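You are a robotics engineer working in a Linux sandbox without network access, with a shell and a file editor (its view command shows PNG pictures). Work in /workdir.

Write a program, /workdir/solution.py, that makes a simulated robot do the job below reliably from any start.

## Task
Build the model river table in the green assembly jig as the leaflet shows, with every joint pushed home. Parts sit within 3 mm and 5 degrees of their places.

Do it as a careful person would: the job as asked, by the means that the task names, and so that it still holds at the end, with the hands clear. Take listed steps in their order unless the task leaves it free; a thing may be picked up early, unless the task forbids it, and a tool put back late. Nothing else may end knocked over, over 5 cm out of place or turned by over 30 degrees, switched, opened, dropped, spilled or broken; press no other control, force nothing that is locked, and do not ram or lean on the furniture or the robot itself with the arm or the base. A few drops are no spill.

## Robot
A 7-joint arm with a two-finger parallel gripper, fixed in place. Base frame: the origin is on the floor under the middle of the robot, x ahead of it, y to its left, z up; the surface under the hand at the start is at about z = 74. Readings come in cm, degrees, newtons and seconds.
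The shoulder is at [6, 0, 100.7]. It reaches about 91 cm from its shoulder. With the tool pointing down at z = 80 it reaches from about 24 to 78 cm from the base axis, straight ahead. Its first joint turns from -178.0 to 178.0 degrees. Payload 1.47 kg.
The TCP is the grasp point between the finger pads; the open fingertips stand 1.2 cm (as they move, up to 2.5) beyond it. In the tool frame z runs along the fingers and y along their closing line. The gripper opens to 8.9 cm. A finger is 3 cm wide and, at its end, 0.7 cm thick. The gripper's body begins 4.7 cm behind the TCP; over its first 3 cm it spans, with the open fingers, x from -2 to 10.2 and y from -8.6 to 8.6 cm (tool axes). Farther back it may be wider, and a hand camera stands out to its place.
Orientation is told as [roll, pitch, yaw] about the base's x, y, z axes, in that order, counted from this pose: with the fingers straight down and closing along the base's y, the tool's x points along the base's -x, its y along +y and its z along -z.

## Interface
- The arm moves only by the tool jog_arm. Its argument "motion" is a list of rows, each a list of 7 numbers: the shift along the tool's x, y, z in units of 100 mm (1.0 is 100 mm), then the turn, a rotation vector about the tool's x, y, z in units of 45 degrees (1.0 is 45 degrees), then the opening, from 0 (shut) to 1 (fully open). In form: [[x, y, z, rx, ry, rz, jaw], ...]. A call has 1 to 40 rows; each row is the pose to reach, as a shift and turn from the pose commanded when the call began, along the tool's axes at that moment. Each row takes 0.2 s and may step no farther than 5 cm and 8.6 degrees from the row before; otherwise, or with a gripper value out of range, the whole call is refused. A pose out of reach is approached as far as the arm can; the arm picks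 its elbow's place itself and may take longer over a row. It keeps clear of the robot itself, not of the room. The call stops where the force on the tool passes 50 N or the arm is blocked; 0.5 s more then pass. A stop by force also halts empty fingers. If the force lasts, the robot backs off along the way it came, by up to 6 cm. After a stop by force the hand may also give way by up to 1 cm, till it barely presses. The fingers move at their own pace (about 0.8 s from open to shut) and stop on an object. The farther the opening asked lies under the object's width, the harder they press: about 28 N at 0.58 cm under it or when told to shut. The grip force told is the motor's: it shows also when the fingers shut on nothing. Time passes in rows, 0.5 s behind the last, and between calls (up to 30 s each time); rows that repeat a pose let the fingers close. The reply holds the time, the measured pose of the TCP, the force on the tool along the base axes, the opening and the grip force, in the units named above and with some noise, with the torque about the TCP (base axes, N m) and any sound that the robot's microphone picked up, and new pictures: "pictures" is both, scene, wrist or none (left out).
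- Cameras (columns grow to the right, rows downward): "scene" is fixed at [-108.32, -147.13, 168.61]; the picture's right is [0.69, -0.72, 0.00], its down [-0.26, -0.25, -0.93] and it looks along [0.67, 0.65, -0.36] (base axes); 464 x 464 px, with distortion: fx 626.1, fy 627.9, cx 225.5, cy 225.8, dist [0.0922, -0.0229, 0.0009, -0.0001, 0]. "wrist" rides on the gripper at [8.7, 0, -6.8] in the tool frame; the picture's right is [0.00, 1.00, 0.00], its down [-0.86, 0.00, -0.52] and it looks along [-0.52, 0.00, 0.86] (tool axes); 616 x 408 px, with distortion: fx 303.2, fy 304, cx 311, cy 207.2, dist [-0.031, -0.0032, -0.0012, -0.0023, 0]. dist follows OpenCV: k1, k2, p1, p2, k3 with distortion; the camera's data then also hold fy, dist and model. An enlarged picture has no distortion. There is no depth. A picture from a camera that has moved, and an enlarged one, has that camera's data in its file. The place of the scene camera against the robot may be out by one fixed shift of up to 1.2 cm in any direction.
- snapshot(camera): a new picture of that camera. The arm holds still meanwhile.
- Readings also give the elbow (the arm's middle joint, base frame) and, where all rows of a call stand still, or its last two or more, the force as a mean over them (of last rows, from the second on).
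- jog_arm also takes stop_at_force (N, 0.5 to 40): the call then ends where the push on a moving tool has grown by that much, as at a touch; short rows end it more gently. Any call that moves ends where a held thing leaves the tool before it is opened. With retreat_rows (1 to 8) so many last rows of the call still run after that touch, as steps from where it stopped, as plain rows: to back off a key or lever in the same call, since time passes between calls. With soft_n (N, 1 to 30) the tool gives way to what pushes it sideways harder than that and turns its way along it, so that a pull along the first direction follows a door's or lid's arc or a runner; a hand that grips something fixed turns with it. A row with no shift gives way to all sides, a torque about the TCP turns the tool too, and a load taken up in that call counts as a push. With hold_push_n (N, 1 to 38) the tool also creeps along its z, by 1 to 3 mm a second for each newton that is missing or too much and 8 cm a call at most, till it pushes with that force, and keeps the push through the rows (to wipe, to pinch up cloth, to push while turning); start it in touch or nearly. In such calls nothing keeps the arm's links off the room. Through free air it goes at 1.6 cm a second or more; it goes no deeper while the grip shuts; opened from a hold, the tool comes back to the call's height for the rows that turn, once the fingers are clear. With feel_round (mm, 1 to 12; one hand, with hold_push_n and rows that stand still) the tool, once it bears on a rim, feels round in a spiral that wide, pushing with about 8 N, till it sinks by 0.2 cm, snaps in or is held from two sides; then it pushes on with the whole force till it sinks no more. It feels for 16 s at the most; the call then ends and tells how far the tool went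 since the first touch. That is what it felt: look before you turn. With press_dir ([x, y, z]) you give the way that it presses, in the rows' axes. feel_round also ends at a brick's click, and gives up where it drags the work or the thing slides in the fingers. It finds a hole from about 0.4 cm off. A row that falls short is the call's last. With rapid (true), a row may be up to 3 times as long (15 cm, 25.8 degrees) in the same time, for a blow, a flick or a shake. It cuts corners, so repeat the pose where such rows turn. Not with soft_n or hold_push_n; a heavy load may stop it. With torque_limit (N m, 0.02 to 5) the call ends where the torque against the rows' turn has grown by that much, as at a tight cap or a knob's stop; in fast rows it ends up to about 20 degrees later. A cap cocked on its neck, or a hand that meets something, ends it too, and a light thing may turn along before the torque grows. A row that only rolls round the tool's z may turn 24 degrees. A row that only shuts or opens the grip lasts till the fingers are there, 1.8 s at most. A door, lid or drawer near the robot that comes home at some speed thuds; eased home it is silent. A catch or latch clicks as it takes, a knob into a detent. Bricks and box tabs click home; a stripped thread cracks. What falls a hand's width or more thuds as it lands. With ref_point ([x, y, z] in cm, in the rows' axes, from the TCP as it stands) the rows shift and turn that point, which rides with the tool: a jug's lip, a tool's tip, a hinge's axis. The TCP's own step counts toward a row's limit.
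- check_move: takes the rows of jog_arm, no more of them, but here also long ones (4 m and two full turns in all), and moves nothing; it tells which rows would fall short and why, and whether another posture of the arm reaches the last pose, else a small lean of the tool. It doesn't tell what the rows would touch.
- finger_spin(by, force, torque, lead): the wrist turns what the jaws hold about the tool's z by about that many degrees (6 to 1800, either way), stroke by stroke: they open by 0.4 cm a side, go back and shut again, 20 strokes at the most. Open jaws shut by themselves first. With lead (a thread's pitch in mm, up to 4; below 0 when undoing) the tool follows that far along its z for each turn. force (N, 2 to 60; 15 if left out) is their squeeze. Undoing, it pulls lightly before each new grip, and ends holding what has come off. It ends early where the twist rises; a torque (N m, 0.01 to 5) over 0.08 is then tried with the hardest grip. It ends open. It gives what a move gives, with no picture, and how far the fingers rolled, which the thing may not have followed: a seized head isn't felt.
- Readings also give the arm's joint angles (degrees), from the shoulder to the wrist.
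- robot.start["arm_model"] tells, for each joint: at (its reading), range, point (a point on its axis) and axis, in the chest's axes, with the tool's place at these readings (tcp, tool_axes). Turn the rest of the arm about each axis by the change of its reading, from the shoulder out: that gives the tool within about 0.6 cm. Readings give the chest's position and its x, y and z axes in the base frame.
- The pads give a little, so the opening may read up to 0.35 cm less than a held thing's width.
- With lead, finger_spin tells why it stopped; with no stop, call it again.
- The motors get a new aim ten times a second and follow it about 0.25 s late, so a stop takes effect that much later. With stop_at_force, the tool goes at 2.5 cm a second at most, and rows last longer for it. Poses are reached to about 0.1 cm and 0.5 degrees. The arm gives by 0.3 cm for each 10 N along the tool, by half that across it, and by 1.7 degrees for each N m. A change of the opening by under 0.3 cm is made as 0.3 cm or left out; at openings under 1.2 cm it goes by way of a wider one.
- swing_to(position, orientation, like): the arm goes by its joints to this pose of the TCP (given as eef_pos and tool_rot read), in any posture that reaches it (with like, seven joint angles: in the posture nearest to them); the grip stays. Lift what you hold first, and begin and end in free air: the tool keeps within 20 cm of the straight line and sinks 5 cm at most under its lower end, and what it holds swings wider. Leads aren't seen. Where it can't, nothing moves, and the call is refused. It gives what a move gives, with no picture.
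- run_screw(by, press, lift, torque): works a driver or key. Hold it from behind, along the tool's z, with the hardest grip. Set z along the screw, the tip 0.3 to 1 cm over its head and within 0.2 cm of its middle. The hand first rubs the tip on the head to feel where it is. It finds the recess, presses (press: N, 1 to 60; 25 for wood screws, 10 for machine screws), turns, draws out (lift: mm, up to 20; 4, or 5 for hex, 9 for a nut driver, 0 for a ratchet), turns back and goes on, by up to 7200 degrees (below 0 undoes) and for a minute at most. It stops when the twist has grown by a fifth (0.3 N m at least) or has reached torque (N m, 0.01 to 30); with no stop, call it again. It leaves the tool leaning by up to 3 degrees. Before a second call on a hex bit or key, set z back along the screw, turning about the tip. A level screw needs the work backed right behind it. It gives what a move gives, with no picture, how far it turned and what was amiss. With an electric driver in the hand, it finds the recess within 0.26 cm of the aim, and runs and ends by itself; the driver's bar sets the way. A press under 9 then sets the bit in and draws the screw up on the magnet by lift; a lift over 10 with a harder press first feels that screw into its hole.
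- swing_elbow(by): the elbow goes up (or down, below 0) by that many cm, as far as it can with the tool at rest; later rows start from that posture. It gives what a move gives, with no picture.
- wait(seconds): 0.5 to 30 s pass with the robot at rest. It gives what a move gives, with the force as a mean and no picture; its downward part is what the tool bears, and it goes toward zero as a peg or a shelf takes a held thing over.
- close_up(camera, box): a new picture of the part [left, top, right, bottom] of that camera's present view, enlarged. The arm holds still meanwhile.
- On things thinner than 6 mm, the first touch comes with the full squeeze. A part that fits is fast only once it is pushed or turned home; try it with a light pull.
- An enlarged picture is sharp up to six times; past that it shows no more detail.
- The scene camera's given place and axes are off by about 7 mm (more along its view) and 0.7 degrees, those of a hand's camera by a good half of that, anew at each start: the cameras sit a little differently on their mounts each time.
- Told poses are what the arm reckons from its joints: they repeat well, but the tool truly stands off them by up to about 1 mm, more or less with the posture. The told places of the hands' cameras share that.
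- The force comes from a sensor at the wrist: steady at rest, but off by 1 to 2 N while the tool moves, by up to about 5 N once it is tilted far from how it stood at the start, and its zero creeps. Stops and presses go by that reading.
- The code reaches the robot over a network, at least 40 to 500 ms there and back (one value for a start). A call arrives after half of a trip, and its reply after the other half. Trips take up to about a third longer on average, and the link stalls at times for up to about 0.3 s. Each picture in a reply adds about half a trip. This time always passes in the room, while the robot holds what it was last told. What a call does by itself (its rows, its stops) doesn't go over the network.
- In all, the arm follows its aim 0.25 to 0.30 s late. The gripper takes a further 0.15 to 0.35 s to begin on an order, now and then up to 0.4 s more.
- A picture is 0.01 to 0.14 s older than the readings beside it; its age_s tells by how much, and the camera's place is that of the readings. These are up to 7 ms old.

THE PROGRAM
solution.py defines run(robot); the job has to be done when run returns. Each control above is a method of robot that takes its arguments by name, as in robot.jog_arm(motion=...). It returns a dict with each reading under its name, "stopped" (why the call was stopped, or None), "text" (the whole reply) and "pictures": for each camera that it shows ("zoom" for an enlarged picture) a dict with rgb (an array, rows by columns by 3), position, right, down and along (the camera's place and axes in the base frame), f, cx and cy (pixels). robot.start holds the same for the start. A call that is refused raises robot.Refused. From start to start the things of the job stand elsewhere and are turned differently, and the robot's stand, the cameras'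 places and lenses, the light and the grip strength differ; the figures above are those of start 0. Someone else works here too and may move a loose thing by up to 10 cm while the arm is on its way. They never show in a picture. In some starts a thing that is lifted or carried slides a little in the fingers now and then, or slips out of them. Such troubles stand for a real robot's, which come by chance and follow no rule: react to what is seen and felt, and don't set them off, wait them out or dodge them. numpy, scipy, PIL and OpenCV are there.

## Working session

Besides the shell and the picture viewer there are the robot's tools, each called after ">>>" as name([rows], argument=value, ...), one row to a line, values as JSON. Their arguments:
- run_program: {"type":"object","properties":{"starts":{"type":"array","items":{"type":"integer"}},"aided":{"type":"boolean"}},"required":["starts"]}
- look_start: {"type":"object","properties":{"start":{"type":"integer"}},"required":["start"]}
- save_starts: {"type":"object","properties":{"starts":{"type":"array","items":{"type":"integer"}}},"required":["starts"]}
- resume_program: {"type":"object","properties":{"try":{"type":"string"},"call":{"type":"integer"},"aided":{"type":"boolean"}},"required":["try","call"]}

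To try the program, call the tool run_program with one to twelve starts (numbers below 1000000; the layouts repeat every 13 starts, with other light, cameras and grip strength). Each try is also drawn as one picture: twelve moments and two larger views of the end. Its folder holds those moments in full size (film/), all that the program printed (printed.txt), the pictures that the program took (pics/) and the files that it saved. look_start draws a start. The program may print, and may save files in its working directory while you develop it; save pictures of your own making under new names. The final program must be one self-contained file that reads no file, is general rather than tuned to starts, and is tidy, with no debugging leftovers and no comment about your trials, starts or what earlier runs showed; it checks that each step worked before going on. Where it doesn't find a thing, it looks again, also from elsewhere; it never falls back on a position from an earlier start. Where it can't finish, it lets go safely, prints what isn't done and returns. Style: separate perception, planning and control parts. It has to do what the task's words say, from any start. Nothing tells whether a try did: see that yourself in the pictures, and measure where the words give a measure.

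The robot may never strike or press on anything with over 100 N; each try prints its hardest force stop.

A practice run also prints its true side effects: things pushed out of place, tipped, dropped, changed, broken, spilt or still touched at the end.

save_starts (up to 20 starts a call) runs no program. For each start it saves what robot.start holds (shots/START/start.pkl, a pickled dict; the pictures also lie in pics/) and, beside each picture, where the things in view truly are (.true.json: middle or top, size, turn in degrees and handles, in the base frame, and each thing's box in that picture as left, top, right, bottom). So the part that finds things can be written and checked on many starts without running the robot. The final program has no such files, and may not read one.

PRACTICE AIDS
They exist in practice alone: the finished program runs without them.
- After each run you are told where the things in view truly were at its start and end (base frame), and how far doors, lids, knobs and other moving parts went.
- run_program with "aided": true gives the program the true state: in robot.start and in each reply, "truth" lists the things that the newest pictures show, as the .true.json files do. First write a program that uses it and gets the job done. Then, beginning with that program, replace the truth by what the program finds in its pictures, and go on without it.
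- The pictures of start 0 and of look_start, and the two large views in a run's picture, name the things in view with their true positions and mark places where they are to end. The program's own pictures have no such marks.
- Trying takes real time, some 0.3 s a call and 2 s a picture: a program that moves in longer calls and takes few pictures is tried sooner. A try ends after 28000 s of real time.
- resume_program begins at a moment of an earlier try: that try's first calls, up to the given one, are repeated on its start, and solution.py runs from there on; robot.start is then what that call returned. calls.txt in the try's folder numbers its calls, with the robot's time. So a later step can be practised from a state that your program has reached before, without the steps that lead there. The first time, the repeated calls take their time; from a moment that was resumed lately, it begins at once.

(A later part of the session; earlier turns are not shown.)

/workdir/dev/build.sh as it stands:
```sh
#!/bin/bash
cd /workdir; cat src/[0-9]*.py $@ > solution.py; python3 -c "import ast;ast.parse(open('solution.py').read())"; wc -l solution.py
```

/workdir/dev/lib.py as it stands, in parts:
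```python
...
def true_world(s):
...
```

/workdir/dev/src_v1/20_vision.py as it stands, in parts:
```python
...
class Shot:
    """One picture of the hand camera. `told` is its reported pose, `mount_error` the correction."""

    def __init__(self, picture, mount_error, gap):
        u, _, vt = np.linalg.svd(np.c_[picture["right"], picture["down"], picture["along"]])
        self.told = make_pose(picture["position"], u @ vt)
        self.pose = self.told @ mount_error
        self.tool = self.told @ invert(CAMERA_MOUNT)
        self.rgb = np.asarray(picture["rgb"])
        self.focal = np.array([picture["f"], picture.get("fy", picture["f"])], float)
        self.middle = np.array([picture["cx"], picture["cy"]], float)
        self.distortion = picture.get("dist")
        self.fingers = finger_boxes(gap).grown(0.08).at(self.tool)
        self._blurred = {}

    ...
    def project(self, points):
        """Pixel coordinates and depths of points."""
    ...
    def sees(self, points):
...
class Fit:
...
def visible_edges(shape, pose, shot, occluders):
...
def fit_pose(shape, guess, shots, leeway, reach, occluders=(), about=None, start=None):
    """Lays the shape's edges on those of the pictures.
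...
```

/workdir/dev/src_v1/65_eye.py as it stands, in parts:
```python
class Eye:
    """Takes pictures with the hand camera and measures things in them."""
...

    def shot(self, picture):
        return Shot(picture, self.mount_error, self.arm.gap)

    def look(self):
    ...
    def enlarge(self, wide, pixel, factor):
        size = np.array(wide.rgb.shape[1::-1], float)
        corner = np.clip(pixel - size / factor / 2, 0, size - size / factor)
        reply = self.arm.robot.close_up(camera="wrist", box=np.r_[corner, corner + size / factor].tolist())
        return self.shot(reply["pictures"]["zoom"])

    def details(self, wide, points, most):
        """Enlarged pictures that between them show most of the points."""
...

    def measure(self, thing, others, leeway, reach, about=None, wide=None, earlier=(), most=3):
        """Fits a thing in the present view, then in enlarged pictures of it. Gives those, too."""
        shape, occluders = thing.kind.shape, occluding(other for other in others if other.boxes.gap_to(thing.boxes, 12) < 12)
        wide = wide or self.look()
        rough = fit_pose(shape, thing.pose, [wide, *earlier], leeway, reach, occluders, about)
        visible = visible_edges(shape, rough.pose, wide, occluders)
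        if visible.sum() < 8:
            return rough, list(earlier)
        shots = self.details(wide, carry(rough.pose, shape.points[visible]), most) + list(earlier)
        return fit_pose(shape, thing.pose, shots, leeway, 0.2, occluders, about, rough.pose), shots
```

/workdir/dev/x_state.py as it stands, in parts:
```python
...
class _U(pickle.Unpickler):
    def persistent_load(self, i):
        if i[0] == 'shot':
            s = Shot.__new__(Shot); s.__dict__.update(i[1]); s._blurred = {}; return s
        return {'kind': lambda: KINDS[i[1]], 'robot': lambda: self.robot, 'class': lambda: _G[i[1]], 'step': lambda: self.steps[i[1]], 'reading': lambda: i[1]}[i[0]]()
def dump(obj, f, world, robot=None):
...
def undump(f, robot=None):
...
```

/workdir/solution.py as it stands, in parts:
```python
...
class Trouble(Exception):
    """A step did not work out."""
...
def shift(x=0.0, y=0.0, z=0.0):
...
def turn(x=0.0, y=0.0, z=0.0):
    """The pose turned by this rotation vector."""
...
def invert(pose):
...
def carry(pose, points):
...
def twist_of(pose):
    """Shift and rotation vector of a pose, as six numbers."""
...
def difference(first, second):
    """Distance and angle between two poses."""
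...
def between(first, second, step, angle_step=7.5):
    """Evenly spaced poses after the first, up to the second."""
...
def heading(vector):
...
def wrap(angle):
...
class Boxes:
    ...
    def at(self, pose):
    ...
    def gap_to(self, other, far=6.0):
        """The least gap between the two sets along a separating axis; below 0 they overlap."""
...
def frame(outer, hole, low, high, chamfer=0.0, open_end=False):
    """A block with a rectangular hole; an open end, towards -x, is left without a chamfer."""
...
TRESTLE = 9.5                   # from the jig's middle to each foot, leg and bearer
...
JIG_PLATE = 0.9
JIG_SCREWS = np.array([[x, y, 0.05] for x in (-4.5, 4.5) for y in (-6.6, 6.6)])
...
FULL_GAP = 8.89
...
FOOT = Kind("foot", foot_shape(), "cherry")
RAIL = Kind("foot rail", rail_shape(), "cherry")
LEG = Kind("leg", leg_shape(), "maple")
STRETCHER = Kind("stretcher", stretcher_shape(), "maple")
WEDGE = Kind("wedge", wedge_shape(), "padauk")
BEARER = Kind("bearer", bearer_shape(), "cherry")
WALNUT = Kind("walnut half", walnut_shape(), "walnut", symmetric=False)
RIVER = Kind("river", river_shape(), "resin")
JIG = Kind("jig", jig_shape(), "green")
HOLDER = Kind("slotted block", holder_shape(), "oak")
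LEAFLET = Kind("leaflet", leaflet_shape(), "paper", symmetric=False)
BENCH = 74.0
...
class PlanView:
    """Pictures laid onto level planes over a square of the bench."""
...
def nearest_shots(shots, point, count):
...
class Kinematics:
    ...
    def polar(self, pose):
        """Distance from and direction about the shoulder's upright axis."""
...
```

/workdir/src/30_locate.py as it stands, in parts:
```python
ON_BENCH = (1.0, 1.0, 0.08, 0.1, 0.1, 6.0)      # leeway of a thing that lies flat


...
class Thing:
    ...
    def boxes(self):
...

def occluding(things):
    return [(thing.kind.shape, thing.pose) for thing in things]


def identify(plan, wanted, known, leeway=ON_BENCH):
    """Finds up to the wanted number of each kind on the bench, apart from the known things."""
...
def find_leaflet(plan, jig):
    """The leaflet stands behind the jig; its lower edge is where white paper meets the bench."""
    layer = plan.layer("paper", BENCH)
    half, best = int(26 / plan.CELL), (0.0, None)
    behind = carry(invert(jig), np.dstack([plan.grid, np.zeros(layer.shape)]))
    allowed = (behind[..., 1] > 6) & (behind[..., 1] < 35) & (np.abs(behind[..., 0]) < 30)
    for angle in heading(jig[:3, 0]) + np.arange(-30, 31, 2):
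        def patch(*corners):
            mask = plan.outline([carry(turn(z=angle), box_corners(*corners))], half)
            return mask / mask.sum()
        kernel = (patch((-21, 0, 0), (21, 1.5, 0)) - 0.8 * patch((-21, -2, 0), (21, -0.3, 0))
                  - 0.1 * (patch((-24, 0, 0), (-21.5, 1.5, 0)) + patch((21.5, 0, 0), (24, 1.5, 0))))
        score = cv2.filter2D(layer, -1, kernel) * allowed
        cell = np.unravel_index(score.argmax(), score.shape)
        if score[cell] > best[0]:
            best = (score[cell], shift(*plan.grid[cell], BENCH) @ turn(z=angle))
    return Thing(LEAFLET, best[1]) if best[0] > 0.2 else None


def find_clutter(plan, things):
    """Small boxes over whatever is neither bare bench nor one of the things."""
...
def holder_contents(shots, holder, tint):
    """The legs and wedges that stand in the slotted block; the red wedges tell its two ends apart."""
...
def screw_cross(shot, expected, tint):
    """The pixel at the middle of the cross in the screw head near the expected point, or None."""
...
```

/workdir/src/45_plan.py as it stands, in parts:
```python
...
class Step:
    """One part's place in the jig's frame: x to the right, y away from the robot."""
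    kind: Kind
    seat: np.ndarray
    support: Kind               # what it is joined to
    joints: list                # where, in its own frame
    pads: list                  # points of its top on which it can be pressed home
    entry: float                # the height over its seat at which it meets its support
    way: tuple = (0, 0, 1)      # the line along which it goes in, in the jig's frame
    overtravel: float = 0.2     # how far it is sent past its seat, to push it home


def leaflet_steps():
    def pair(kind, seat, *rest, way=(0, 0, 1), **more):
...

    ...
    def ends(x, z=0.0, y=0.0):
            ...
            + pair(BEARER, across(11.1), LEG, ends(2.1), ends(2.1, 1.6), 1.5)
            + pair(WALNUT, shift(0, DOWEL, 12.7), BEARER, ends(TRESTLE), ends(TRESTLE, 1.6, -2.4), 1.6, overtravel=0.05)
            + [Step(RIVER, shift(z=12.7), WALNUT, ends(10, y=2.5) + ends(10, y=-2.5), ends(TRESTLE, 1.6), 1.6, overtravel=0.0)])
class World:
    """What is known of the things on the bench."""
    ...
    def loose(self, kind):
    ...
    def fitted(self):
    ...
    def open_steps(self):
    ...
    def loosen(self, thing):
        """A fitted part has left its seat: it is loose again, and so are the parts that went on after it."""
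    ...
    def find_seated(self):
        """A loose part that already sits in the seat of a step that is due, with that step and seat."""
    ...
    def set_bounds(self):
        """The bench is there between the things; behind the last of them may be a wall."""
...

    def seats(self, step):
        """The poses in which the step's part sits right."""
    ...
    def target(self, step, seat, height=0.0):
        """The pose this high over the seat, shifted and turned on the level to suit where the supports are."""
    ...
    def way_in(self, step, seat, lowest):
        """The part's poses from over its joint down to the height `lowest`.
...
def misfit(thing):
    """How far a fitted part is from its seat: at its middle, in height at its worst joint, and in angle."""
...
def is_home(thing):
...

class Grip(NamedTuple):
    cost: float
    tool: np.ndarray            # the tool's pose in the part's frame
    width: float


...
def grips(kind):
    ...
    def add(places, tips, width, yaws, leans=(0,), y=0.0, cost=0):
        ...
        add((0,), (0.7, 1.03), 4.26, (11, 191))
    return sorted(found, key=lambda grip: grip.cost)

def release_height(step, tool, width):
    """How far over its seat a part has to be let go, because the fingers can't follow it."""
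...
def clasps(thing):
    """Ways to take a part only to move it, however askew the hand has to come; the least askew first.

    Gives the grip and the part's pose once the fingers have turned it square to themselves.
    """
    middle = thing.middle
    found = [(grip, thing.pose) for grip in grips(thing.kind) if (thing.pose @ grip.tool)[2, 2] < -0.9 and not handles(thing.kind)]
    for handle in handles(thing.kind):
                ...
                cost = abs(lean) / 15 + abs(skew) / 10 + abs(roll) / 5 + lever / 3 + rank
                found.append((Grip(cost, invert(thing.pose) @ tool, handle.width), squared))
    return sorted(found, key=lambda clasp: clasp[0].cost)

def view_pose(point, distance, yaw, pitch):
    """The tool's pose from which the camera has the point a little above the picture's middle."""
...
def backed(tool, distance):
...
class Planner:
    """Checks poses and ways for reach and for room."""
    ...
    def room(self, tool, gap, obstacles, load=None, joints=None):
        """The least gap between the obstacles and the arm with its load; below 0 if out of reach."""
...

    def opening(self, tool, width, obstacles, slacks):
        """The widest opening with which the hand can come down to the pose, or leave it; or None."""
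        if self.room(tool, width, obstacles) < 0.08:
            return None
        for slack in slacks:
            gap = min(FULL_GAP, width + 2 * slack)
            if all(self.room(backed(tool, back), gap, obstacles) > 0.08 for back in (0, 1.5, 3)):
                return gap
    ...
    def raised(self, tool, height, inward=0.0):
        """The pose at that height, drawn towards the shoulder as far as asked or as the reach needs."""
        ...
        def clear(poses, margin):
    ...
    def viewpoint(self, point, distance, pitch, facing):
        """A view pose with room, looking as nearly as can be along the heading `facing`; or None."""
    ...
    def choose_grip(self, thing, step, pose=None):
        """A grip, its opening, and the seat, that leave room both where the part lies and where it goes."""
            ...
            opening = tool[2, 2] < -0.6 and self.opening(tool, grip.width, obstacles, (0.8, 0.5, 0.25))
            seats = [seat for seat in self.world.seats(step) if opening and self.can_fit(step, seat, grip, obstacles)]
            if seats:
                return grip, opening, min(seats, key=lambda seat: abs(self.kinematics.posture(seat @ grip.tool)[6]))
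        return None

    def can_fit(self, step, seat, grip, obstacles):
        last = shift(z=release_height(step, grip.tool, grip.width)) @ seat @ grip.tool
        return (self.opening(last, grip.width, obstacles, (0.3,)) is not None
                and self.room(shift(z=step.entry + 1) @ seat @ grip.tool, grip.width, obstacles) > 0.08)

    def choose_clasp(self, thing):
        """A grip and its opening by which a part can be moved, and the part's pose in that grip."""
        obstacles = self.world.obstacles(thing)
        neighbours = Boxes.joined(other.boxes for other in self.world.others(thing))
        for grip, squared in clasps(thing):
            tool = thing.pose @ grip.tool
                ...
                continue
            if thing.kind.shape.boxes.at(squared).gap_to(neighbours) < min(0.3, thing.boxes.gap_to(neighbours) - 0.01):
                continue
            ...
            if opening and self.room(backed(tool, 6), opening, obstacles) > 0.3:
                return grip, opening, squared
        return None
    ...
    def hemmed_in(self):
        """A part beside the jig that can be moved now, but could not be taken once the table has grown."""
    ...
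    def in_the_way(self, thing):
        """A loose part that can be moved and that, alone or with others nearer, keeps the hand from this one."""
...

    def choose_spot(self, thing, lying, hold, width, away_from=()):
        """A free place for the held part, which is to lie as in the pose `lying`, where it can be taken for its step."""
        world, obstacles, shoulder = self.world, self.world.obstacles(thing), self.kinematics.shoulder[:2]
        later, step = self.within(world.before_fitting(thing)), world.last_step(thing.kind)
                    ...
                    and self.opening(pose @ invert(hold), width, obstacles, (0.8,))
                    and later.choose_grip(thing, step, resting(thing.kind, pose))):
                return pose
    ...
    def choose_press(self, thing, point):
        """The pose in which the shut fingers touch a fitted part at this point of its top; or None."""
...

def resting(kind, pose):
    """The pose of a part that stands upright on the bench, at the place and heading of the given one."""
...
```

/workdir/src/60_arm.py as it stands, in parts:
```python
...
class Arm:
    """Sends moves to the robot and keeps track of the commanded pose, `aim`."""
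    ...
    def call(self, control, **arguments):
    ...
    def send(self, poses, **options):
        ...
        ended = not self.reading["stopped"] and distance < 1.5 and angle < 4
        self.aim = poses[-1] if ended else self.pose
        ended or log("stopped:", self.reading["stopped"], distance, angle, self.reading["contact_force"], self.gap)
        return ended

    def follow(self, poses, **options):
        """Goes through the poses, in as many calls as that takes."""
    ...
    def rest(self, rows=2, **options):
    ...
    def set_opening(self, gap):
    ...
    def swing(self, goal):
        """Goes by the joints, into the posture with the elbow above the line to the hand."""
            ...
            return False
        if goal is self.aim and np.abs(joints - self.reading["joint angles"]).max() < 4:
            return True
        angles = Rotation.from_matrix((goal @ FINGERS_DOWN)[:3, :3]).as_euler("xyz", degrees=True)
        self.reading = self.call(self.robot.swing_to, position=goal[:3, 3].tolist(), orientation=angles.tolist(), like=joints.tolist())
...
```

```bash
cd /workdir; python3 - <<'E'
s=open('src/60_arm.py').read()
s=s.replace('''        self.aim = poses[-1] if ended else self.pose
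''','''        self.aim = poses[-1] if ended else self.nearest_on([self.aim] + poses)
''')
s=s.replace('''    def follow(self''','''    def nearest_on(self, poses):
        """A stopped call leaves the aim on the rows' line, as far along as the tool got."""
        line, reached = [pose for a, b in zip(poses, poses[1:]) for pose in [a] + between(a, b, 0.05, 0.5)], self.pose
        nearest = min(line, key=lambda pose: np.dot(difference(pose, reached), (1, 0.1)))
        return nearest if np.dot(difference(nearest, reached), (1, 0.1)) < 0.5 else reached

    def follow(self''')
s=s.replace('''        if goal is self.aim and np.abs(joints - self.reading["joint angles"]).max() < 4:
            return True
''','''        goal is self.aim and np.abs(wrap(joints - self.reading["joint angles"])).max() > 12 and log("swing by", joints - self.reading["joint angles"])
''')
open('src/60_arm.py','w').write(s)

s=open('src/65_eye.py').read()
a=s.index('    def measure')
s=s[:a]+'''    def photograph(self, things, others, most=3, wide=None):
        """The present view, and enlarged pictures of what it shows of the things."""
        wide = wide or self.look()
        points = np.concatenate([carry(thing.pose, thing.kind.shape.points[visible_edges(thing.kind.shape, thing.pose, wide, occluding(others, thing))])
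                                 for thing in things])
        return [wide] + (self.details(wide, points, most) if len(points) >= 8 else [])


'''
open('src/65_eye.py','w').write(s)

s=open('src/30_locate.py').read()
s=s.replace('''def occluding(things):
    return [(thing.kind.shape, thing.pose) for thing in things]
''','''def occluding(others, thing):
    """The shapes and poses of those near enough to hide some of the thing."""
    return [(other.kind.shape, other.pose) for other in others if other is not thing and other.boxes.gap_to(thing.boxes, 12) < 12]


def refit(thing, shots, others, leeway, reach, about=None, guess=None):
    """Fits a thing first in the wide pictures, then in the enlarged ones."""
    shape, occluders, guess = thing.kind.shape, occluding(others, thing), thing.pose if guess is None else guess
    wide, enlarged = ([shot for shot in shots if shot.enlarged is which] for which in (False, True))
    rough = fit_pose(shape, guess, wide, leeway, reach, occluders, about)
    fine = fit_pose(shape, guess, enlarged, leeway, 0.2, occluders, about, rough.pose)
    return fine if fine.seen > 0.3 * rough.seen else rough


def clearly_better(fit, other):
    return other.support < 0.8 * fit.support or other.weakest < 0.65 * fit.weakest or (fit.sound and not other.sound)


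def fit_held(thing, tool, shots, others):
    """A held part's pose: where it was in the fingers, unless the pictures show that it has sunk or swung."""
    about = invert(thing.pose) @ tool
    best = refit(thing, shots, others, FIRM_IN_HAND, 0.2, about)
    for leeway, reach in ((SUNK_IN_HAND, 0.8), (LOOSE_IN_HAND, 0.6)):
        fit = refit(thing, shots, others, leeway, reach, about)
        best = fit if clearly_better(fit, best) else best
    if best.support < 0.55 or not best.sound:
        guesses = [tool @ shift(z=sunk) @ turn(y=swung) @ invert(about) for sunk in (0, 0.7, 1.4) for swung in (0, -5, 5, -11, 11, -20, 20)]
        fit = max((refit(thing, shots, others, LOOSE_IN_HAND, 0.6, about, guess) for guess in guesses), key=lambda fit: fit.support)
        best = fit if clearly_better(fit, best) else best
    return best


def fit_in_place(thing, shots, others):
    """A fitted part's pose: where it was left, unless the pictures show it higher up or askew."""
    best = refit(thing, shots, others, IN_PLACE, 0.5)
    guesses = [shift(z=height) @ thing.seat for height in np.arange(0, thing.step.entry + 0.5, 0.6)]
    if best.support > 0.75:
        return best
    fit = max((refit(thing, shots, others, ASKEW, 0.7, guess=guess) for guess in guesses), key=lambda fit: fit.support)
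    return fit if clearly_better(fit, best) else best
''')
s=s.replace('''ON_BENCH = (1.0, 1.0, 0.08, 0.1, 0.1, 6.0)      # leeway of a thing that lies flat
''','''# Leeways: how far a pose may be off along and about x, y and z; for a held part in the tool's axes.
ON_BENCH = (1.0, 1.0, 0.08, 0.1, 0.1, 6.0)
IN_SLOT = (0.5, 0.5, 0.05, 2.0, 2.0, 3.0)
IN_PLACE = (0.15, 0.15, 0.15, 1.5, 1.5, 1.5)
ASKEW = (0.5, 0.5, 0.5, 5.0, 5.0, 4.0)
FIRM_IN_HAND = (0.06, 0.06, 0.04, 0.3, 0.2, 1.0)
SUNK_IN_HAND = (0.06, 0.06, 0.6, 0.3, 0.2, 1.0)
LOOSE_IN_HAND = (0.5, 0.1, 0.5, 0.5, 5.0, 1.5)
''')
open('src/30_locate.py','w').write(s)
s=open('src/20_vision.py').read()
s=s.replace('''        self.distortion = picture.get("dist")
''','''        self.distortion = picture.get("dist")
        self.enlarged = enlarged
''').replace('def __init__(self, picture, mount_error, gap):','def __init__(self, picture, mount_error, gap, enlarged=False):')
open('src/20_vision.py','w').write(s)
s=open('src/65_eye.py').read()
s=s.replace('''    def shot(self, picture):
        return Shot(picture, self.mount_error, self.arm.gap)''','''    def shot(self, picture, enlarged=False):
        return Shot(picture, self.mount_error, self.arm.gap, enlarged)''').replace('''        reply = self.arm.robot.close_up(camera="wrist", box=np.r_[corner, corner + size / factor].tolist())
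        return self.shot(reply["pictures"]["zoom"])''','''        reply = self.arm.call(self.arm.robot.close_up, camera="wrist", box=np.r_[corner, corner + size / factor].tolist())
        return self.shot(reply["pictures"]["zoom"], enlarged=True)''')
open('src/65_eye.py','w').write(s)
E
cat > src/70_hand.py <<'E'
class Hand:
    """Moves the hand, and the part in it, among the things on the bench."""
    NUDGES = ((0, 0), (0, 0), (0.1, 0), (-0.1, 0), (0, 0.1), (0, -0.1), (0.17, 0.12), (-0.17, -0.12), (0.17, -0.12), (-0.17, 0.12))

    def __init__(self, arm, eye, planner):
        self.arm, self.eye, self.planner, self.world = arm, eye, planner, planner.world
        self.held = None        # the part in the fingers,
        self.hold = None        # its pose in the tool's frame,
        self.width = 0.0        # its width between them,
        self.origin = None      # and the pose that it was taken from

    def move(self, poses, **options):
        """Tells whether the move ran to its end."""
        ended = self.arm.follow(poses, **options)
        self.check_hold(ended)
        return ended

    def line(self, goal, step, **options):
        return self.move(between(self.arm.aim, goal, step), **options)

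    def check_hold(self, ended=True):
        if self.held is None:
            return
        if not ended:
            self.arm.rest(3)
        self.held.pose = self.arm.pose @ self.hold
        if self.arm.gap < 0.5 * self.width:
            thing, self.held = self.held, None
            thing.lost = True
            raise Trouble(f"the {thing.kind.name} slipped out of the fingers")

    def travel(self, goal):
        gap, load = (self.width, self.held.kind.shape.boxes.at(self.hold)) if self.held else (self.arm.opening, None)
        route = self.planner.route(self.arm.aim, goal, gap, self.world.obstacles(self.held), load)
        if route is None:
            raise Trouble("there is no clear way")
        across, down = route
        if self.move(across):
            swung = self.arm.swing(self.arm.aim)
            self.check_hold(swung)
            if swung and self.move(down):
                return
        raise Trouble("a move was stopped on the way")

    def withdraw(self, distance=4.0):
        """Backs out along the fingers, or else straight up, as far as there is room."""
        start, obstacles = self.arm.aim, self.world.obstacles(self.held)
        ways = [between(start, goal, 1.0) for goal in (backed(start, distance), shift(z=distance) @ start, backed(start, distance / 2))]
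        self.move(max(ways, key=lambda way: min(0.08, *(self.planner.room(pose, self.arm.gap, obstacles) for pose in way))))

    def spread(self):
        """Opens the empty fingers fully, so that they hide little; first it makes room for that."""
        for _ in range(3):
            if self.arm.opening == FULL_GAP or self.planner.room(self.arm.aim, FULL_GAP, self.world.obstacles()) > 0.3:
                break
            self.withdraw(3.0)
        self.arm.set_opening(FULL_GAP)

    def take(self, thing, grip, opening):
        """Takes a part and lifts it a little."""
        arm, goal, name = self.arm, thing.pose @ grip.tool, thing.kind.name
        arm.set_opening(opening)
        self.travel(backed(goal, 4))
        arrived = self.line(goal, 0.5, stop_at_force=8)
        fit = refit(thing, [self.eye.look()], self.world.others(thing), IN_PLACE, 0.4)
        log("at grip", name, grip.cost, opening, arrived, twist_of(invert(goal) @ arm.pose), fit.support, fit.weakest, twist_of(invert(thing.pose) @ fit.pose))
        if arrived and fit.sound:
            arm.set_opening(0)
            log("shut", arm.gap, grip.width, arm.reading["gripper_force"], arm.reading["contact_force"])
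            if -0.45 < arm.gap - grip.width < opening - grip.width - 0.2:
                self.held, self.width, self.origin = thing, arm.gap, thing.pose
                self.hold = invert(arm.pose) @ thing.pose @ grip.settling
                self.line(shift(z=2.0) @ arm.aim, 0.5)
                if self.measure_hold():
                    return
                self.line(goal, 0.3, stop_at_force=4)
                self.held = None
            arm.set_opening(opening)
        self.withdraw()
        thing.lost = True
        raise Trouble(f"the {name} is not where it was")

    def measure_hold(self):
        """Finds how the part sits in the fingers; tells whether the pictures showed it."""
        thing, wide = self.held, self.eye.look()
        self.check_hold()
        thing.pose, others = wide.tool @ self.hold, self.world.others(thing)
        shots = self.eye.photograph([thing], others, wide=wide)
        fit = fit_held(thing, wide.tool, shots, others)
        keep("hold", thing, self.world, shots, fit)
        log("hold", twist_of(invert(wide.tool) @ fit.pose @ invert(self.hold)), fit.support, fit.weakest)
        if fit.sound:
            thing.pose, self.hold = fit.pose, invert(wide.tool) @ fit.pose
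        return fit.sound

    def lower(self, poses, force, step=0.15):
        """Takes the held part through the poses, till it meets something."""
        tools = [self.arm.aim] + [pose @ invert(self.hold) for pose in poses]
        return self.move([tool for a, b in zip(tools, tools[1:]) for tool in between(a, b, step, 0.5)], stop_at_force=force)

    def release(self):
        thing, obstacles = self.held, self.world.obstacles(self.held)
        self.held = None
        self.arm.set_opening(self.planner.opening(self.arm.aim, self.width, obstacles, (0.6, 0.45)) or self.width + 0.6)
        self.withdraw()
        return thing

    def insert(self, step, seat):
        """Lowers the held part into its joint; where it meets the rim, it tries again a little aside."""
        world, name = self.world, step.kind.name
        self.travel(world.target(step, seat, step.entry + 2.0) @ invert(self.hold))
        for nudge in self.NUDGES:
            if not self.measure_hold() or not self.planner.can_fit(step, seat, invert(self.hold), self.width, world.obstacles(self.held)):
                raise Trouble(f"the {name} has shifted in the fingers")
            lowest = release_height(step, invert(self.hold), self.width)
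            aside = shift(*world.jig.pose[:3, :2] @ nudge)
            way = [aside @ pose for pose in world.way_in(step, seat, lowest - step.overtravel)]
            self.lower(way[:1], 5, 0.5)
            self.arm.rest(2)
            log("hover", nudge, twist_of(invert(way[0]) @ self.arm.pose @ self.hold))
            self.lower(way[1:], 4)
            height = self.height_over(seat) - lowest
            log("down", height, twist_of(invert(way[-1]) @ self.held.pose), self.arm.reading["contact_force"])
            if height > 0.15 and self.measure_hold():
                height = self.height_over(seat) - lowest
            if 0.15 < height < min(0.9, step.entry - 0.3):
                self.lower([shift(z=-height - step.overtravel) @ self.held.pose], step.push, 0.1)
                height = self.height_over(seat) - lowest
                log("pushed", height, twist_of(invert(way[-1]) @ self.held.pose), self.arm.reading["contact_force"])
            if height < min(0.9, step.entry - 0.3):
                self.held.pose = shift(z=-lowest) @ self.held.pose
                self.held.step, self.held.seat = step, seat
                return self.release()
            self.lower([pose for pose in way[::-1] if pose[2, 3] > self.held.pose[2, 3] + 0.2] + [shift(z=0.7) @ way[0]], 15, 0.4)
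        raise Trouble(f"the {name} does not go into its joint")

    def height_over(self, seat):
        return self.held.middle[2] - carry(seat, self.held.kind.shape.centre)[2]

    def set_down(self, pose):
        self.travel(shift(z=2.0) @ pose @ invert(self.hold))
        self.measure_hold()
        self.lower([shift(z=1.5) @ pose], 5, 0.5)
        self.lower([shift(z=-0.2) @ pose], 4)
        self.held.pose = pose
        self.release()

    def press(self, thing):
        """Presses a fitted part home with the shut fingers, where it stands highest."""
        tops, homes = (carry(pose, thing.step.pads) for pose in (thing.pose, thing.seat))
        for pad in np.argsort(homes[:, 2] - tops[:, 2]):
            height, tool = tops[pad, 2] - homes[pad, 2], self.planner.choose_press(thing, tops[pad])
            if height > 0.12 and tool is not None:
                self.arm.set_opening(0)
                self.travel(shift(z=1.5) @ tool)
                self.line(shift(z=-height - thing.step.overtravel - 0.1) @ tool, 0.1, stop_at_force=thing.step.push)
                log("pressed", height, self.arm.pose[2, 3] - tool[2, 3], self.arm.reading["contact_force"])
                self.line(shift(z=3) @ tool, 0.5)


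E
cat > src/75_scout.py <<'E'
class Scout:
    """Takes the camera to where it can see things, and keeps the world's record of them true."""
    ON_THE_BENCH = {FOOT: 2, RAIL: 1, STRETCHER: 1, BEARER: 2, WALNUT: 2, RIVER: 1, HOLDER: 1}
    UNCALIBRATED = (1, 1, 0.3, 0.3, 0.3, 5)
    SAFE_HEIGHT = BENCH + 39

    def __init__(self, hand):
        self.hand, self.arm, self.eye, self.planner, self.world = hand, hand.arm, hand.eye, hand.planner, hand.world

    def overview(self, azimuth, radius=55):
        """A picture from high above the bench, in this direction from the shoulder."""
        point = carry(shift(*self.arm.kinematics.shoulder[:2], BENCH) @ turn(z=azimuth), (radius, -10, 0))
        goal = view_pose(point, 51, azimuth - 90, 15)
        if self.arm.aim[2, 3] < self.SAFE_HEIGHT - 0.5:
            self.hand.travel(goal)
        elif not self.arm.swing(goal):
            raise Trouble("a move was stopped on the way")
        return self.eye.look()

    def overviews(self, radius=55, offsets=range(-54, 73, 18)):
        azimuth = self.arm.kinematics.polar(self.world.jig.pose)[1]
        return [self.overview(azimuth + offset, radius) for offset in offsets]

    def find_jig(self):
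        start = self.arm.kinematics.polar(self.arm.aim)[1]
        for offset in (0, 25, -25, 50, -50, 75, -75, 100, -100):
            shot = self.overview(start + offset)
            found = identify(PlanView([shot], self.eye.tint, shot.eye, 45), {JIG: 1}, [], self.UNCALIBRATED)
            if found:
                return found[0]
        raise Trouble("the jig is nowhere to be seen")

    def survey(self):
        """Finds the jig, the leaflet and the parts, and measures how the camera sits on the hand."""
        arm, world, eye = self.arm, self.world, self.eye
        arm.set_opening(FULL_GAP)
        self.hand.line(shift(z=max(0, self.SAFE_HEIGHT - arm.aim[2, 3])) @ arm.aim, 3.0)
        jig = world.jig = self.find_jig()
        shots = self.overviews()
        plan = PlanView(shots, eye.tint, jig.middle, 72)
        jig.pose = (identify(plan, {JIG: 1}, [], self.UNCALIBRATED) or [jig])[0].pose
        jig.pose = max(jig.pose, jig.pose @ turn(z=180), key=lambda pose: pose[:2, 1] @ jig.middle[:2])
        jig.pose = shift(z=JIG_PLATE) @ resting(jig.pose)
        world.things = [jig] + find_leaflet(plan, jig.pose)
        self.take_stock(plan, self.UNCALIBRATED)
        self.calibrate()
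        for shot in shots:
            shot.pose = shot.told @ eye.mount_error
        for thing in world.others(jig):
            if thing.kind not in (LEG, WEDGE):
                thing.pose = refit(thing, nearest_shots(shots, thing.middle, 3), [], ON_BENCH, 1.2, guess=resting(thing.pose)).pose
        world.things = [thing for thing in world.things if thing.kind not in (LEG, WEDGE)]
        self.take_stock(plan, ON_BENCH)
        for radius in (65, 42):
            if self.missing():
                plan.shots += self.overviews(radius, range(-81, 100, 18))
                self.take_stock(plan, ON_BENCH)
        if self.missing():
            raise Trouble("not found: " + ", ".join(kind.name for kind in self.missing()))
        world.clutter = find_clutter(plan, world.things)
        world.set_bounds()

    def missing(self):
        counts = {kind: count - len(self.world.loose(kind)) for kind, count in self.ON_THE_BENCH.items()}
        return {kind: count for kind, count in counts.items() if count}

    def take_stock(self, plan, leeway):
        world = self.world
        world.things += identify(plan, self.missing(), world.things, leeway)
        if world.loose(HOLDER) and not world.loose(LEG):
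            world.things += holder_contents(plan.shots, world.loose(HOLDER)[0], self.eye.tint)

    def calibrate(self):
        """Looks at the jig's four screws from all round."""
        jig, eye, sightings = self.world.jig, self.eye, []
        azimuth, screws = self.arm.kinematics.polar(jig.pose)[1], carry(jig.pose, JIG_SCREWS)
        for turned, distance in ((0, 25), (27, 29), (-14, 22)):
            for yaw, pitch in ((45, 0), (100, 22), (155, -10), (205, 22), (260, -10), (315, 15)):
                if self.visit(view_pose(jig.pose[:3, 3], distance, azimuth + yaw + turned, pitch)):
                    wide = eye.look()
                    for screw in np.nonzero(wide.sees(screws))[0]:
                        shot = eye.enlarge(wide, wide.project(screws[screw])[0], 6)
                        pixel = screw_cross(shot, screws[screw], eye.tint)
                        sightings += [] if pixel is None else [(shot, screw, pixel)]
            if len(sightings) >= 14:
                mount_error, pose, misses = calibrate(sightings, jig.pose)
                log("calibration", len(sightings), twist_of(mount_error), twist_of(pose), np.percentile(misses, [50, 80, 100]))
                if (misses < 0.05).sum() >= 13:
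                    eye.mount_error, jig.pose, jig.seat = mount_error, pose, pose
                    return
        raise Trouble("the camera could not be measured against the jig")

    def visit(self, pose):
        """Goes to a view pose with the fingers spread, if there is room there and a way to it."""
        if pose is None:
            return False
        self.hand.spread()
        obstacles = self.world.obstacles()
        if self.planner.room(pose, FULL_GAP, obstacles) < 1.0 or not self.planner.route(self.arm.aim, pose, FULL_GAP, obstacles):
            return False
        self.hand.travel(pose)
        return True

    def sight(self, thing, grip):
        """Measures a loose part closely, from above the grip that is meant for it."""
        goal, others = thing.pose @ grip.tool, self.world.others(thing)
        poses = [self.planner.raised(backed(goal, back), goal[2, 3] + height) for back, height in ((4, 8), (8, 12), (12, 17))]
        if not any(self.visit(raised[0]) for raised in poses if raised):
            raise Trouble(f"there is no view of the {thing.kind.name}")
        shots = self.eye.photograph([thing], others)
        fit = refit(thing, shots, others, self.world.leeway(thing), 0.9)
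        keep("sight", thing, self.world, shots, fit)
        log("sight", thing.kind.name, twist_of(invert(thing.pose) @ fit.pose), fit.support, fit.weakest)
        if not fit.sound:
            thing.lost = True
            raise Trouble(f"the {thing.kind.name} is not where it was")
        thing.pose = fit.pose

    def inspect(self, things):
        """Measures fitted parts: a single one from two sides, several from four."""
        world, shots = self.world, []
        corners = np.concatenate([thing.boxes.corners() for thing in things])
        middle, size = (corners.min(0) + corners.max(0)) / 2, np.ptp(corners, axis=0).max()
        outer = carry(invert(world.jig.pose), middle)[0]
        views = (((-40, -25), (35, -30), (145, -30), (220, -25)) if len(things) > 1 else ((225, -5), (140, -15)) if outer > 3
                 else ((-45, -5), (40, -15)) if outer < -3 else ((-55, -5), (235, -15)))
        for facing, pitch in views:
            if self.visit(self.planner.viewpoint(middle, 15 + 0.4 * size, pitch, heading(world.jig.pose[:3, 0]) + facing)):
                shots += self.eye.photograph(things, world.others())
        fits = [fit_in_place(thing, shots, world.others(thing)) for thing in things]
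        for thing, fit in zip(things, fits):
            keep("inspect", thing, world, shots, fit)
            log("inspect", thing.kind.name, twist_of(invert(world.jig.pose) @ fit.pose @ invert(thing.seat) @ world.jig.pose @ shift(*thing.step.seat[:3, 3])) - np.r_[thing.step.seat[:3, 3], 0, 0, 0], fit.support, fit.weakest, fit.seen)
        return fits

    def search(self, thing):
        """Looks for a lost part round where it was last, then over the whole bench."""
        world, point = self.world, np.r_[thing.middle[:2], BENCH]
        azimuth, shots = self.arm.kinematics.polar(thing.pose)[1], []
        for turned in (100, 260, 0):
            if self.visit(self.planner.viewpoint(point, 38, 10, azimuth + turned)):
                shots.append(self.eye.look())
        keep("search", thing, world, shots, Fit(thing.pose))
        found = identify(PlanView(shots, self.eye.tint, point, 32), {thing.kind: 1}, world.others(thing))
        if not found:
            found = identify(PlanView(self.overviews(), self.eye.tint, world.jig.middle, 72), {thing.kind: 1}, world.others(thing))
        if not found:
            raise Trouble(f"the {thing.kind.name} is nowhere to be seen")
        log("moved by", twist_of(invert(thing.pose) @ found[0].pose))
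        thing.pose, thing.lost = found[0].pose, False


E
cat > src/80_job.py <<'E'
# ======================================================================================
# The job
# ======================================================================================

class Job:
    """Works through the leaflet; after a setback it looks again and goes on from what it finds."""
    SETBACKS = 25

    def __init__(self, robot):
        self.world = World()
        arm = Arm(robot)
        self.planner = Planner(arm.kinematics, self.world)
        self.hand = Hand(arm, Eye(arm), self.planner)
        self.scout = Scout(self.hand)
        self.reviewed = set()   # the stages at which the whole assembly was found in order

    def build(self):
        """Tells whether the table was finished."""
        for _ in range(self.SETBACKS):
            try:
                while self.advance():
                    checkpoint(self)
                return True
            except Trouble as trouble:
                print(f"Setback: {trouble}.")
                self.reviewed.clear()
                checkpoint(self)
        return False

    def advance(self):
        """Does the next thing that is due; tells whether there was one."""
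        world, steps = self.world, self.world.open_steps()
        lost = [thing for thing in world.things if thing.lost]
        stage = steps[0].kind if steps else None
        if world.area is None:
            self.scout.survey()
        elif self.hand.held:
            self.put_away()
        elif lost:
            self.scout.search(lost[0])
        elif seated := world.find_seated():
            thing, thing.step, thing.seat = seated
            self.secure([thing])
        elif stage in (WALNUT, None) and stage not in self.reviewed:
            self.secure(world.fitted())
            self.reviewed.add(stage)
        elif not steps:
            return False
        elif thing := self.planner.hemmed_in():
            self.relocate(thing)
        else:
            self.fit(steps[0])
        return True

    def fit(self, step):
        """Fits a part for the step, or else moves what has to be moved before it can."""
        planner = self.planner
        parts = sorted(self.world.loose(step.kind), key=lambda thing: planner.kinematics.polar(thing.pose)[0])
        for thing in parts:
            if choice := planner.choose_grip(thing, step):
                log("==== step", self.world.steps.index(step), step.kind.name, "t", self.hand.arm.reading["time_s"])
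                self.scout.sight(thing, choice[0])
                if choice := planner.choose_grip(thing, step):
                    grip, opening, seat = choice
                    self.hand.take(thing, grip, opening)
                    self.secure([self.hand.insert(step, seat)])
                    return
        for thing in parts:
            if planner.choose_clasp(thing):
                return self.relocate(thing)
        for thing in parts:
            if neighbour := planner.in_the_way(thing):
                return self.relocate(neighbour, away_from=[thing])
        raise Trouble(f"the hand can't get at the {step.kind.name}")

    def relocate(self, thing, away_from=()):
        log("==== relocate", thing.kind.name, "t", self.hand.arm.reading["time_s"])
        self.scout.sight(thing, self.planner.choose_clasp(thing)[0])
        clasp = self.planner.choose_clasp(thing)
        if clasp is None:
            raise Trouble(f"the hand can't get at the {thing.kind.name}")
        self.hand.take(thing, *clasp)
        self.put_away(away_from)

    def put_away(self, away_from=()):
        """Sets the held part down where it can be taken for its step."""
        hand = self.hand
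        spot = self.planner.choose_spot(hand.held, hand.hold, hand.width, away_from)
        log("spot", None if spot is None else twist_of(spot))
        hand.set_down(hand.origin if spot is None else spot)

    def secure(self, things):
        """Checks that fitted parts are home, presses those that stand proud, and gives up those that are out."""
        for thing, fit in zip(things, self.scout.inspect(things)):
            if len(things) > 1 and (not fit.sound or not is_home(Thing(thing.kind, fit.pose, thing.step, thing.seat))):
                fit, = self.scout.inspect([thing])
            for presses_left in (2, 1, 0):
                if fit.sound:
                    thing.pose = fit.pose
                if not (fit.sound and presses_left and stands_proud(thing)):
                    break
                self.hand.press(thing)
                fit, = self.scout.inspect([thing])
            if is_missing(fit) or not is_home(thing):
                self.world.loosen(thing)
                thing.lost = not fit.sound
                raise Trouble(f"the {thing.kind.name} is not in its seat")


E
python3 - <<'E'
s=open('/workdir/src/45_plan.py').read()
s=s.replace('''    overtravel: float = 0.2     # how far it is sent past its seat, to push it home
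''','''    overtravel: float = 0.2     # how far it is sent past its seat, to push it home
    push: float = 8.0           # with this force at the most
''').replace("ends(TRESTLE, 1.6, -2.4), 1.6, overtravel=0.05)","ends(TRESTLE, 1.6, -2.4), 1.6, overtravel=0.05, push=4.0)")
s=s.replace('''class Grip(NamedTuple):
    cost: float
    tool: np.ndarray            # the tool's pose in the part's frame
    width: float
''','''def stands_proud(thing):
    """Whether a fitted part is in its joint, but not all the way down."""
    _, height, angle = misfit(thing)
    return 0.15 < height < thing.step.entry - 0.2 and angle < 12


def is_missing(fit):
    """Whether the pictures had a good view of a part's place and did not show it there."""
    return fit.seen > 8 and fit.support < 0.35


class Grip(NamedTuple):
    cost: float
    tool: np.ndarray                    # the tool's pose in the part's frame
    width: float
    settling: np.ndarray = np.eye(4)    # how the part moves, in its own frame, as the fingers shut
''')
s=s.replace('''    """Ways to take a part only to move it, however askew the hand has to come; the least askew first.

    Gives the grip and the part's pose once the fingers have turned it square to themselves.
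    """''','''    """Ways to take a part only to move it, however askew the hand has to come; the least askew first."""''')
s=s.replace("found = [(grip, thing.pose) for grip in","found = [grip for grip in")
s=s.replace("found.append((Grip(cost, invert(thing.pose) @ tool, handle.width), squared))","found.append(Grip(cost, invert(thing.pose) @ tool, handle.width, invert(thing.pose) @ squared))")
s=s.replace("return sorted(found, key=lambda clasp: clasp[0].cost)","return sorted(found, key=lambda grip: grip.cost)")
s=s.replace('''"""A grip and its opening by which a part can be moved, and the part's pose in that grip."""''','''"""A grip and its opening by which a part can be moved."""''')
s=s.replace("for grip, squared in clasps(thing):","for grip in clasps(thing):").replace("thing.kind.shape.boxes.at(squared).gap_to","thing.kind.shape.boxes.at(thing.pose @ grip.settling).gap_to").replace("return grip, opening, squared","return grip, opening")
s=s.replace("self.can_fit(step, seat, grip, obstacles)","self.can_fit(step, seat, grip.tool, grip.width, obstacles)")
s=s.replace('''    def can_fit(self, step, seat, grip, obstacles):
        last = shift(z=release_height(step, grip.tool, grip.width)) @ seat @ grip.tool
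        return (self.opening(last, grip.width, obstacles, (0.3,)) is not None
                and self.room(shift(z=step.entry + 1) @ seat @ grip.tool, grip.width, obstacles) > 0.08)''','''    def can_fit(self, step, seat, tool, width, obstacles, margin=0.08):
        """Whether a part can be taken to its seat and let go, with the tool at this pose in the part's frame."""
        last = shift(z=release_height(step, tool, width)) @ seat @ tool
        return (self.opening(last, width, obstacles, (0.3,), margin) is not None
                and self.room(shift(z=step.entry + 2) @ seat @ tool, width, obstacles) > margin)''')
s=s.replace('''def opening(self, tool, width, obstacles, slacks):''','''def opening(self, tool, width, obstacles, slacks, margin=0.08):''').replace('''        if self.room(tool, width, obstacles) < 0.08:
            return None''','''        if self.room(tool, width, obstacles) < margin:
            return None''').replace("gap, obstacles) > 0.08 for back in (0, 1.5, 3)","gap, obstacles) > margin for back in (0, 2, 4)")
s=s.replace("def choose_spot(self, thing, lying, hold, width, away_from=()):","def choose_spot(self, thing, hold, width, away_from=()):").replace('''"""A free place for the held part, which is to lie as in the pose `lying`, where it can be taken for its step."""
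''','''"""A free place for the held part, where it can be taken for its step."""
        lying = resting(thing.pose)
''').replace("later.choose_grip(thing, step, resting(thing.kind, pose))","later.choose_grip(thing, step, pose)")
s=s.replace("def resting(kind, pose):","def resting(pose):")
s=s.replace('''    def seats(self, step):''','''    def leeway(self, thing):
        """How freely a loose part may lie."""
        if thing.kind in (LEG, WEDGE) and thing.pose[2, 2] > 0.9:
            return IN_SLOT
        return ON_BENCH if abs(thing.boxes.corners()[:, 2].min() - BENCH) < 0.2 and np.abs(thing.pose[2, :3]).max() > 0.9998 else ASKEW

    def seats(self, step):''')
open('/workdir/src/45_plan.py','w').write(s)
s=open('/workdir/src/70_hand.py').read()
s=s.replace("self.planner.can_fit(step, seat, invert(self.hold), self.width, world.obstacles(self.held))","self.planner.can_fit(step, seat, invert(self.hold), self.width, world.obstacles(self.held), -0.1)")
open('/workdir/src/70_hand.py','w').write(s)
s=open('/workdir/src/30_locate.py').read()
s=s.replace("return Thing(LEAFLET, best[1]) if best[0] > 0.2 else None","return [Thing(LEAFLET, best[1])] if best[0] > 0.2 else []")
open('/workdir/src/30_locate.py','w').write(s)
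E
cat > dev/x_dev.py <<'E'
_N = [0, 0]
def log(*a):
    print(*[round(float(x), 2) if isinstance(x, (float, np.floating)) else x for x in a])
def keep(tag, thing, world, shots, fit):
    _N[0] += 1
    if tag == 'inspect' and shots is _LAST[0]: shots = _LAST[1]
    else: _LAST[:] = [shots, _N[0]]
    dump(dict(thing=thing, pose=fit.pose, world=world, shots=shots), f'k{_N[0]:03d}_{tag}_{thing.kind.name.replace(" ", "")}.pkl', world)
    print(f'[k{_N[0]}]', end=' ')
_LAST = [None, 0]
_CALLS = [0]
class Counting:
    def __init__(self, robot): self._r = robot
    def __getattr__(self, n):
        v = getattr(self._r, n)
        if n in ('jog_arm', 'swing_to', 'close_up', 'snapshot', 'check_move', 'wait'):
            def f(**k):
                _CALLS[0] += 1
                return v(**k)
            return f
        return v
def checkpoint(job):
    dump(job, f'c{_CALLS[0]:04d}.pkl', job.world, job.hand.arm.robot)
    print(f'[c{_CALLS[0]}]')
RESUME = None
def run(robot):
    robot = Counting(robot)
    if RESUME:
        job = undump(RESUME, robot); job.hand.arm.reading = robot.start; _CALLS[0] = int(RESUME[-8:-4])
    else:
        job = Job(robot)
    Job.SETBACKS = 6
    try:
        print('RESULT', job.build(), 'open', [s.kind.name for s in job.world.open_steps()], 'cpu', round(time.process_time()))
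    except Exception:
        print(traceback.format_exc()[-1500:])
E
dev/build.sh dev/x_state.py dev/x_dev.py; python3 -m pyflakes solution.py 2>&1 | head
```

```text
1950 solution.py
python3.13: No module named pyflakes
```

>>> run_program(starts=[0,5])

```text
start 0: the program ran to its end; ended at 115 s after 73 calls; force stops 0; side effects: none; picture: runs/015_start0/film.png
truly, at the start (base frame, cm): table foot middle [35.2, -17.3, 75.3], turned 93.0 degrees; table leg middle [56.9, -20.1, 80.5], turned -76.0 degrees; tusk wedge middle [59.3, -30.1, 77.4], turned -76.0 degrees; top bearer middle [41.6, -30.7, 75.6], turned -89.0 degrees; walnut top half middle [47.2, 23.0, 74.8], turned 1.0 degrees; table foot middle [42.7, -24.8, 75.3], turned -90.0 degrees; table leg middle [58.1, -24.9, 80.5], turned -76.0 degrees; tusk wedge middle [60.4, -34.3, 77.4], turned -76.0 degrees; top bearer middle [34.9, -43.1, 75.6], turned -18.0 degrees; walnut top half middle [58.8, 43.8, 74.8], turned 1.0 degrees; foot rail middle [40.1, -0.2, 75.0], turned -87.0 degrees; slotted stretcher middle [34.3, 2.1, 75.1], turned -90.0 degrees; resin river middle [45.3, 33.2, 74.8], turned 2.0 degrees; slotted block middle [58.6, -27.3, 75.0], turned -76.0 degrees; wax tin middle [41.8, -63.8, 74.9], turned -100.0 degrees; river paperweight middle [54.8, -62.8, 74.9], turned -15.0 degrees
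truly, at the end (base frame, cm): table foot middle [35.2, -17.3, 75.3], turned 93.0 degrees; table leg middle [56.9, -20.1, 80.5], turned -76.0 degrees; tusk wedge middle [59.3, -30.1, 77.4], turned -76.0 degrees; top bearer middle [41.6, -30.7, 75.6], turned -89.0 degrees; walnut top half middle [47.2, 23.0, 74.8], turned 1.0 degrees; table foot middle [42.7, -24.8, 75.3], turned -90.0 degrees; table leg middle [58.1, -24.9, 80.5], turned -76.0 degrees; tusk wedge middle [60.4, -34.3, 77.4], turned -76.0 degrees; top bearer middle [34.9, -43.1, 75.6], turned -18.0 degrees; walnut top half middle [58.8, 43.8, 74.8], turned 1.0 degrees; foot rail middle [40.1, -0.2, 75.0], turned -87.0 degrees; slotted stretcher middle [34.3, 2.1, 75.1], turned -90.0 degrees; resin river middle [45.3, 33.2, 74.8], turned 2.0 degrees; leaflet middle [78.5, -1.7, 87.3], turned -96.0 degrees; slotted block middle [58.6, -27.3, 75.0], turned -76.0 degrees
swing by [-44.41   0.96  44.1    0.12   2.7   -0.08  -1.97]
calibration 24 [-0.25  0.18  0.04  0.3  -0.28  0.86] [ 50.79   3.19  74.87  -0.12   0.04 -90.94] [0.01 0.02 0.05]
Traceback (most recent call last):
  File "solution.py", line 1948, in run
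    print('RESULT', job.build(), 'open', [s.kind.name for s in job.world.open_steps()], 'cpu', round(time.process_time()))
                    ~~~~~~~~~^^
  File "solution.py", line 1801, in build
    checkpoint(self)
    ~~~~~~~~~~^^^^^^
  File "solution.py", line 1937, in checkpoint
    dump(job, f'c{_CALLS[0]:04d}.pkl', job.world, job.hand.arm.robot)
    ~~~~^^^^^^^^^^^^^^^^^^^^^^^^^^^^^^^^^^^^^^^^^^^^^^^^^^^^^^^^^^^^^
  File "solution.py", line 1912, in dump
    p.dump(obj)
    ~~~~~~^^^^^
  File "solution.py", line 1901, in persistent_id
    if isinstance(o, dict) and 'eef_pos' in o: return ('reading', {k: v for k, v in o.items() if k in ('eef_pos', 'tool_rot', 'finger_gap', 'time_s', 'contact_force')})
                                                                                    ~~~~~~~^^
RecursionError: maximum recursion depth exceeded while calling a Python object

start 5: the program ran to its end; ended at 95 s after 71 calls; force stops 0; side effects: none; picture: runs/015_start5/film.png
truly, at the start (base frame, cm): table foot middle [53.7, 10.9, 75.3], turned -124.0 degrees; table leg middle [69.2, 27.2, 80.5], turned -46.0 degrees; tusk wedge middle [76.4, 19.8, 77.4], turned -46.0 degrees; top bearer middle [60.6, 14.1, 75.6], turned 44.0 degrees; walnut top half middle [29.1, 44.6, 74.8], turned 47.0 degrees; table foot middle [84.8, 34.9, 75.3], turned -123.0 degrees; table leg middle [72.7, 23.6, 80.5], turned -46.0 degrees; tusk wedge middle [79.4, 16.7, 77.4], turned -46.0 degrees; top bearer middle [62.9, -0.4, 75.6], turned -119.0 degrees; walnut top half middle [20.7, 70.8, 74.8], turned -141.0 degrees; foot rail middle [42.9, 28.6, 75.0], turned -42.0 degrees; slotted stretcher middle [34.5, 23.0, 75.1], turned 147.0 degrees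; resin river middle [30.2, 63.7, 74.8], turned 43.0 degrees
truly, at the end (base frame, cm): table foot middle [53.7, 10.9, 75.3], turned -124.0 degrees; table leg middle [69.2, 27.2, 80.5], turned -46.0 degrees; tusk wedge middle [76.4, 19.8, 77.4], turned -46.0 degrees; top bearer middle [60.6, 14.1, 75.6], turned 44.0 degrees; walnut top half middle [29.1, 44.6, 74.8], turned 47.0 degrees; table foot middle [84.8, 34.9, 75.3], turned -123.0 degrees; table leg middle [72.7, 23.6, 80.5], turned -46.0 degrees; tusk wedge middle [79.4, 16.7, 77.4], turned -46.0 degrees; top bearer middle [62.9, -0.4, 75.6], turned -119.0 degrees; walnut top half middle [20.7, 70.8, 74.8], turned -141.0 degrees; foot rail middle [42.9, 28.6, 75.0], turned -42.0 degrees; slotted stretcher middle [34.5, 23.0, 75.1], turned 147.0 degrees; resin river middle [30.2, 63.7, 74.8], turned 43.0 degrees; leaflet middle [66.2, 58.8, 87.3], turned -38.0 degrees; slotted block middle [74.4, 21.8, 75.0], turned -46.0 degrees
swing by [-47.71 -12.02  57.1    1.47 -28.9   -5.65  19.04]
swing by [  9.13  -0.76 -14.4    0.02   9.11  -0.13  -4.77]
swing by [ 14.02  -0.04 -14.1   -0.39   3.07   0.78  -2.14]
swing by [  9.82  -0.8  -13.7    0.02   7.36   0.42  -4.57]
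calibration 24 [-0.58 -0.4   0.2  -0.33  0.22  0.1 ] [ 47.75  38.22  74.87   0.04   0.15 -44.76] [0.01 0.01 0.03]
Traceback (most recent call last):
  File "solution.py", line 1948, in run
    print('RESULT', job.build(), 'open', [s.kind.name for s in job.world.open_steps()], 'cpu', round(time.process_time()))
                    ~~~~~~~~~^^
  File "solution.py", line 1801, in build
    checkpoint(self)
    ~~~~~~~~~~^^^^^^
  File "solution.py", line 1937, in checkpoint
    dump(job, f'c{_CALLS[0]:04d}.pkl', job.world, job.hand.arm.robot)
    ~~~~^^^^^^^^^^^^^^^^^^^^^^^^^^^^^^^^^^^^^^^^^^^^^^^^^^^^^^^^^^^^^
  File "solution.py", line 1912, in dump
    p.dump(obj)
    ~~~~~~^^^^^
  File "solution.py", line 1901, in persistent_id
    if isinstance(o, dict) and 'eef_pos' in o: return ('reading', {k: v for k, v in o.items() if k in ('eef_pos', 'tool_rot', 'finger_gap', 'time_s', 'contact_force')})
                                                                                    ~~~~~~~^^
RecursionError: maximum recursion depth exceeded while calling a Python object
```

```bash
cd /workdir; ls runs | tail -2
```

```text
015_start0
015_start5
```

```bash
cd /workdir; python3 - <<'E'
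s=open('dev/x_state.py').read()
s=s.replace("return ('reading', {k: v for k, v in o.items() if k in ('eef_pos', 'tool_rot', 'finger_gap', 'time_s', 'contact_force')})","return ('reading', [(k, v) for k, v in o.items() if k in ('eef_pos', 'tool_rot', 'finger_gap', 'time_s', 'contact_force')])").replace("'reading': lambda: i[1]","'reading': lambda: dict(i[1])")
open('dev/x_state.py','w').write(s)
E
sed -i 's/.max() > 12 and log/.max() > 25 and log/' src/60_arm.py
cd dev; cat > t18.py <<'E'
from lib import *
w,pl=true_world(0)
class R: start=pickle.load(open('/workdir/shots/0/start.pkl','rb'))
r=R(); j=Job(r); j.world.things=w.things; j.world.things[1].step=j.world.steps[2]
dump(j,'/tmp/j.pkl',j.world,r); k=undump('/tmp/j.pkl',r); print(k.world.things[1].step is k.world.steps[2], k.hand.arm.robot is r, k.hand.world is k.world, k.hand.arm.reading, os.path.getsize('/tmp/j.pkl'))
E
python3 t18.py; cd ..; dev/build.sh dev/x_state.py dev/x_dev.py
```

```text
True True True {'time_s': 0.0, 'eef_pos': [44.72, -29.16, 99.4], 'tool_rot': [0.0, 0.0, 0.0], 'contact_force': [0.0, 0.0, 0.0], 'finger_gap': 8.88} 5910
1950 solution.py
```

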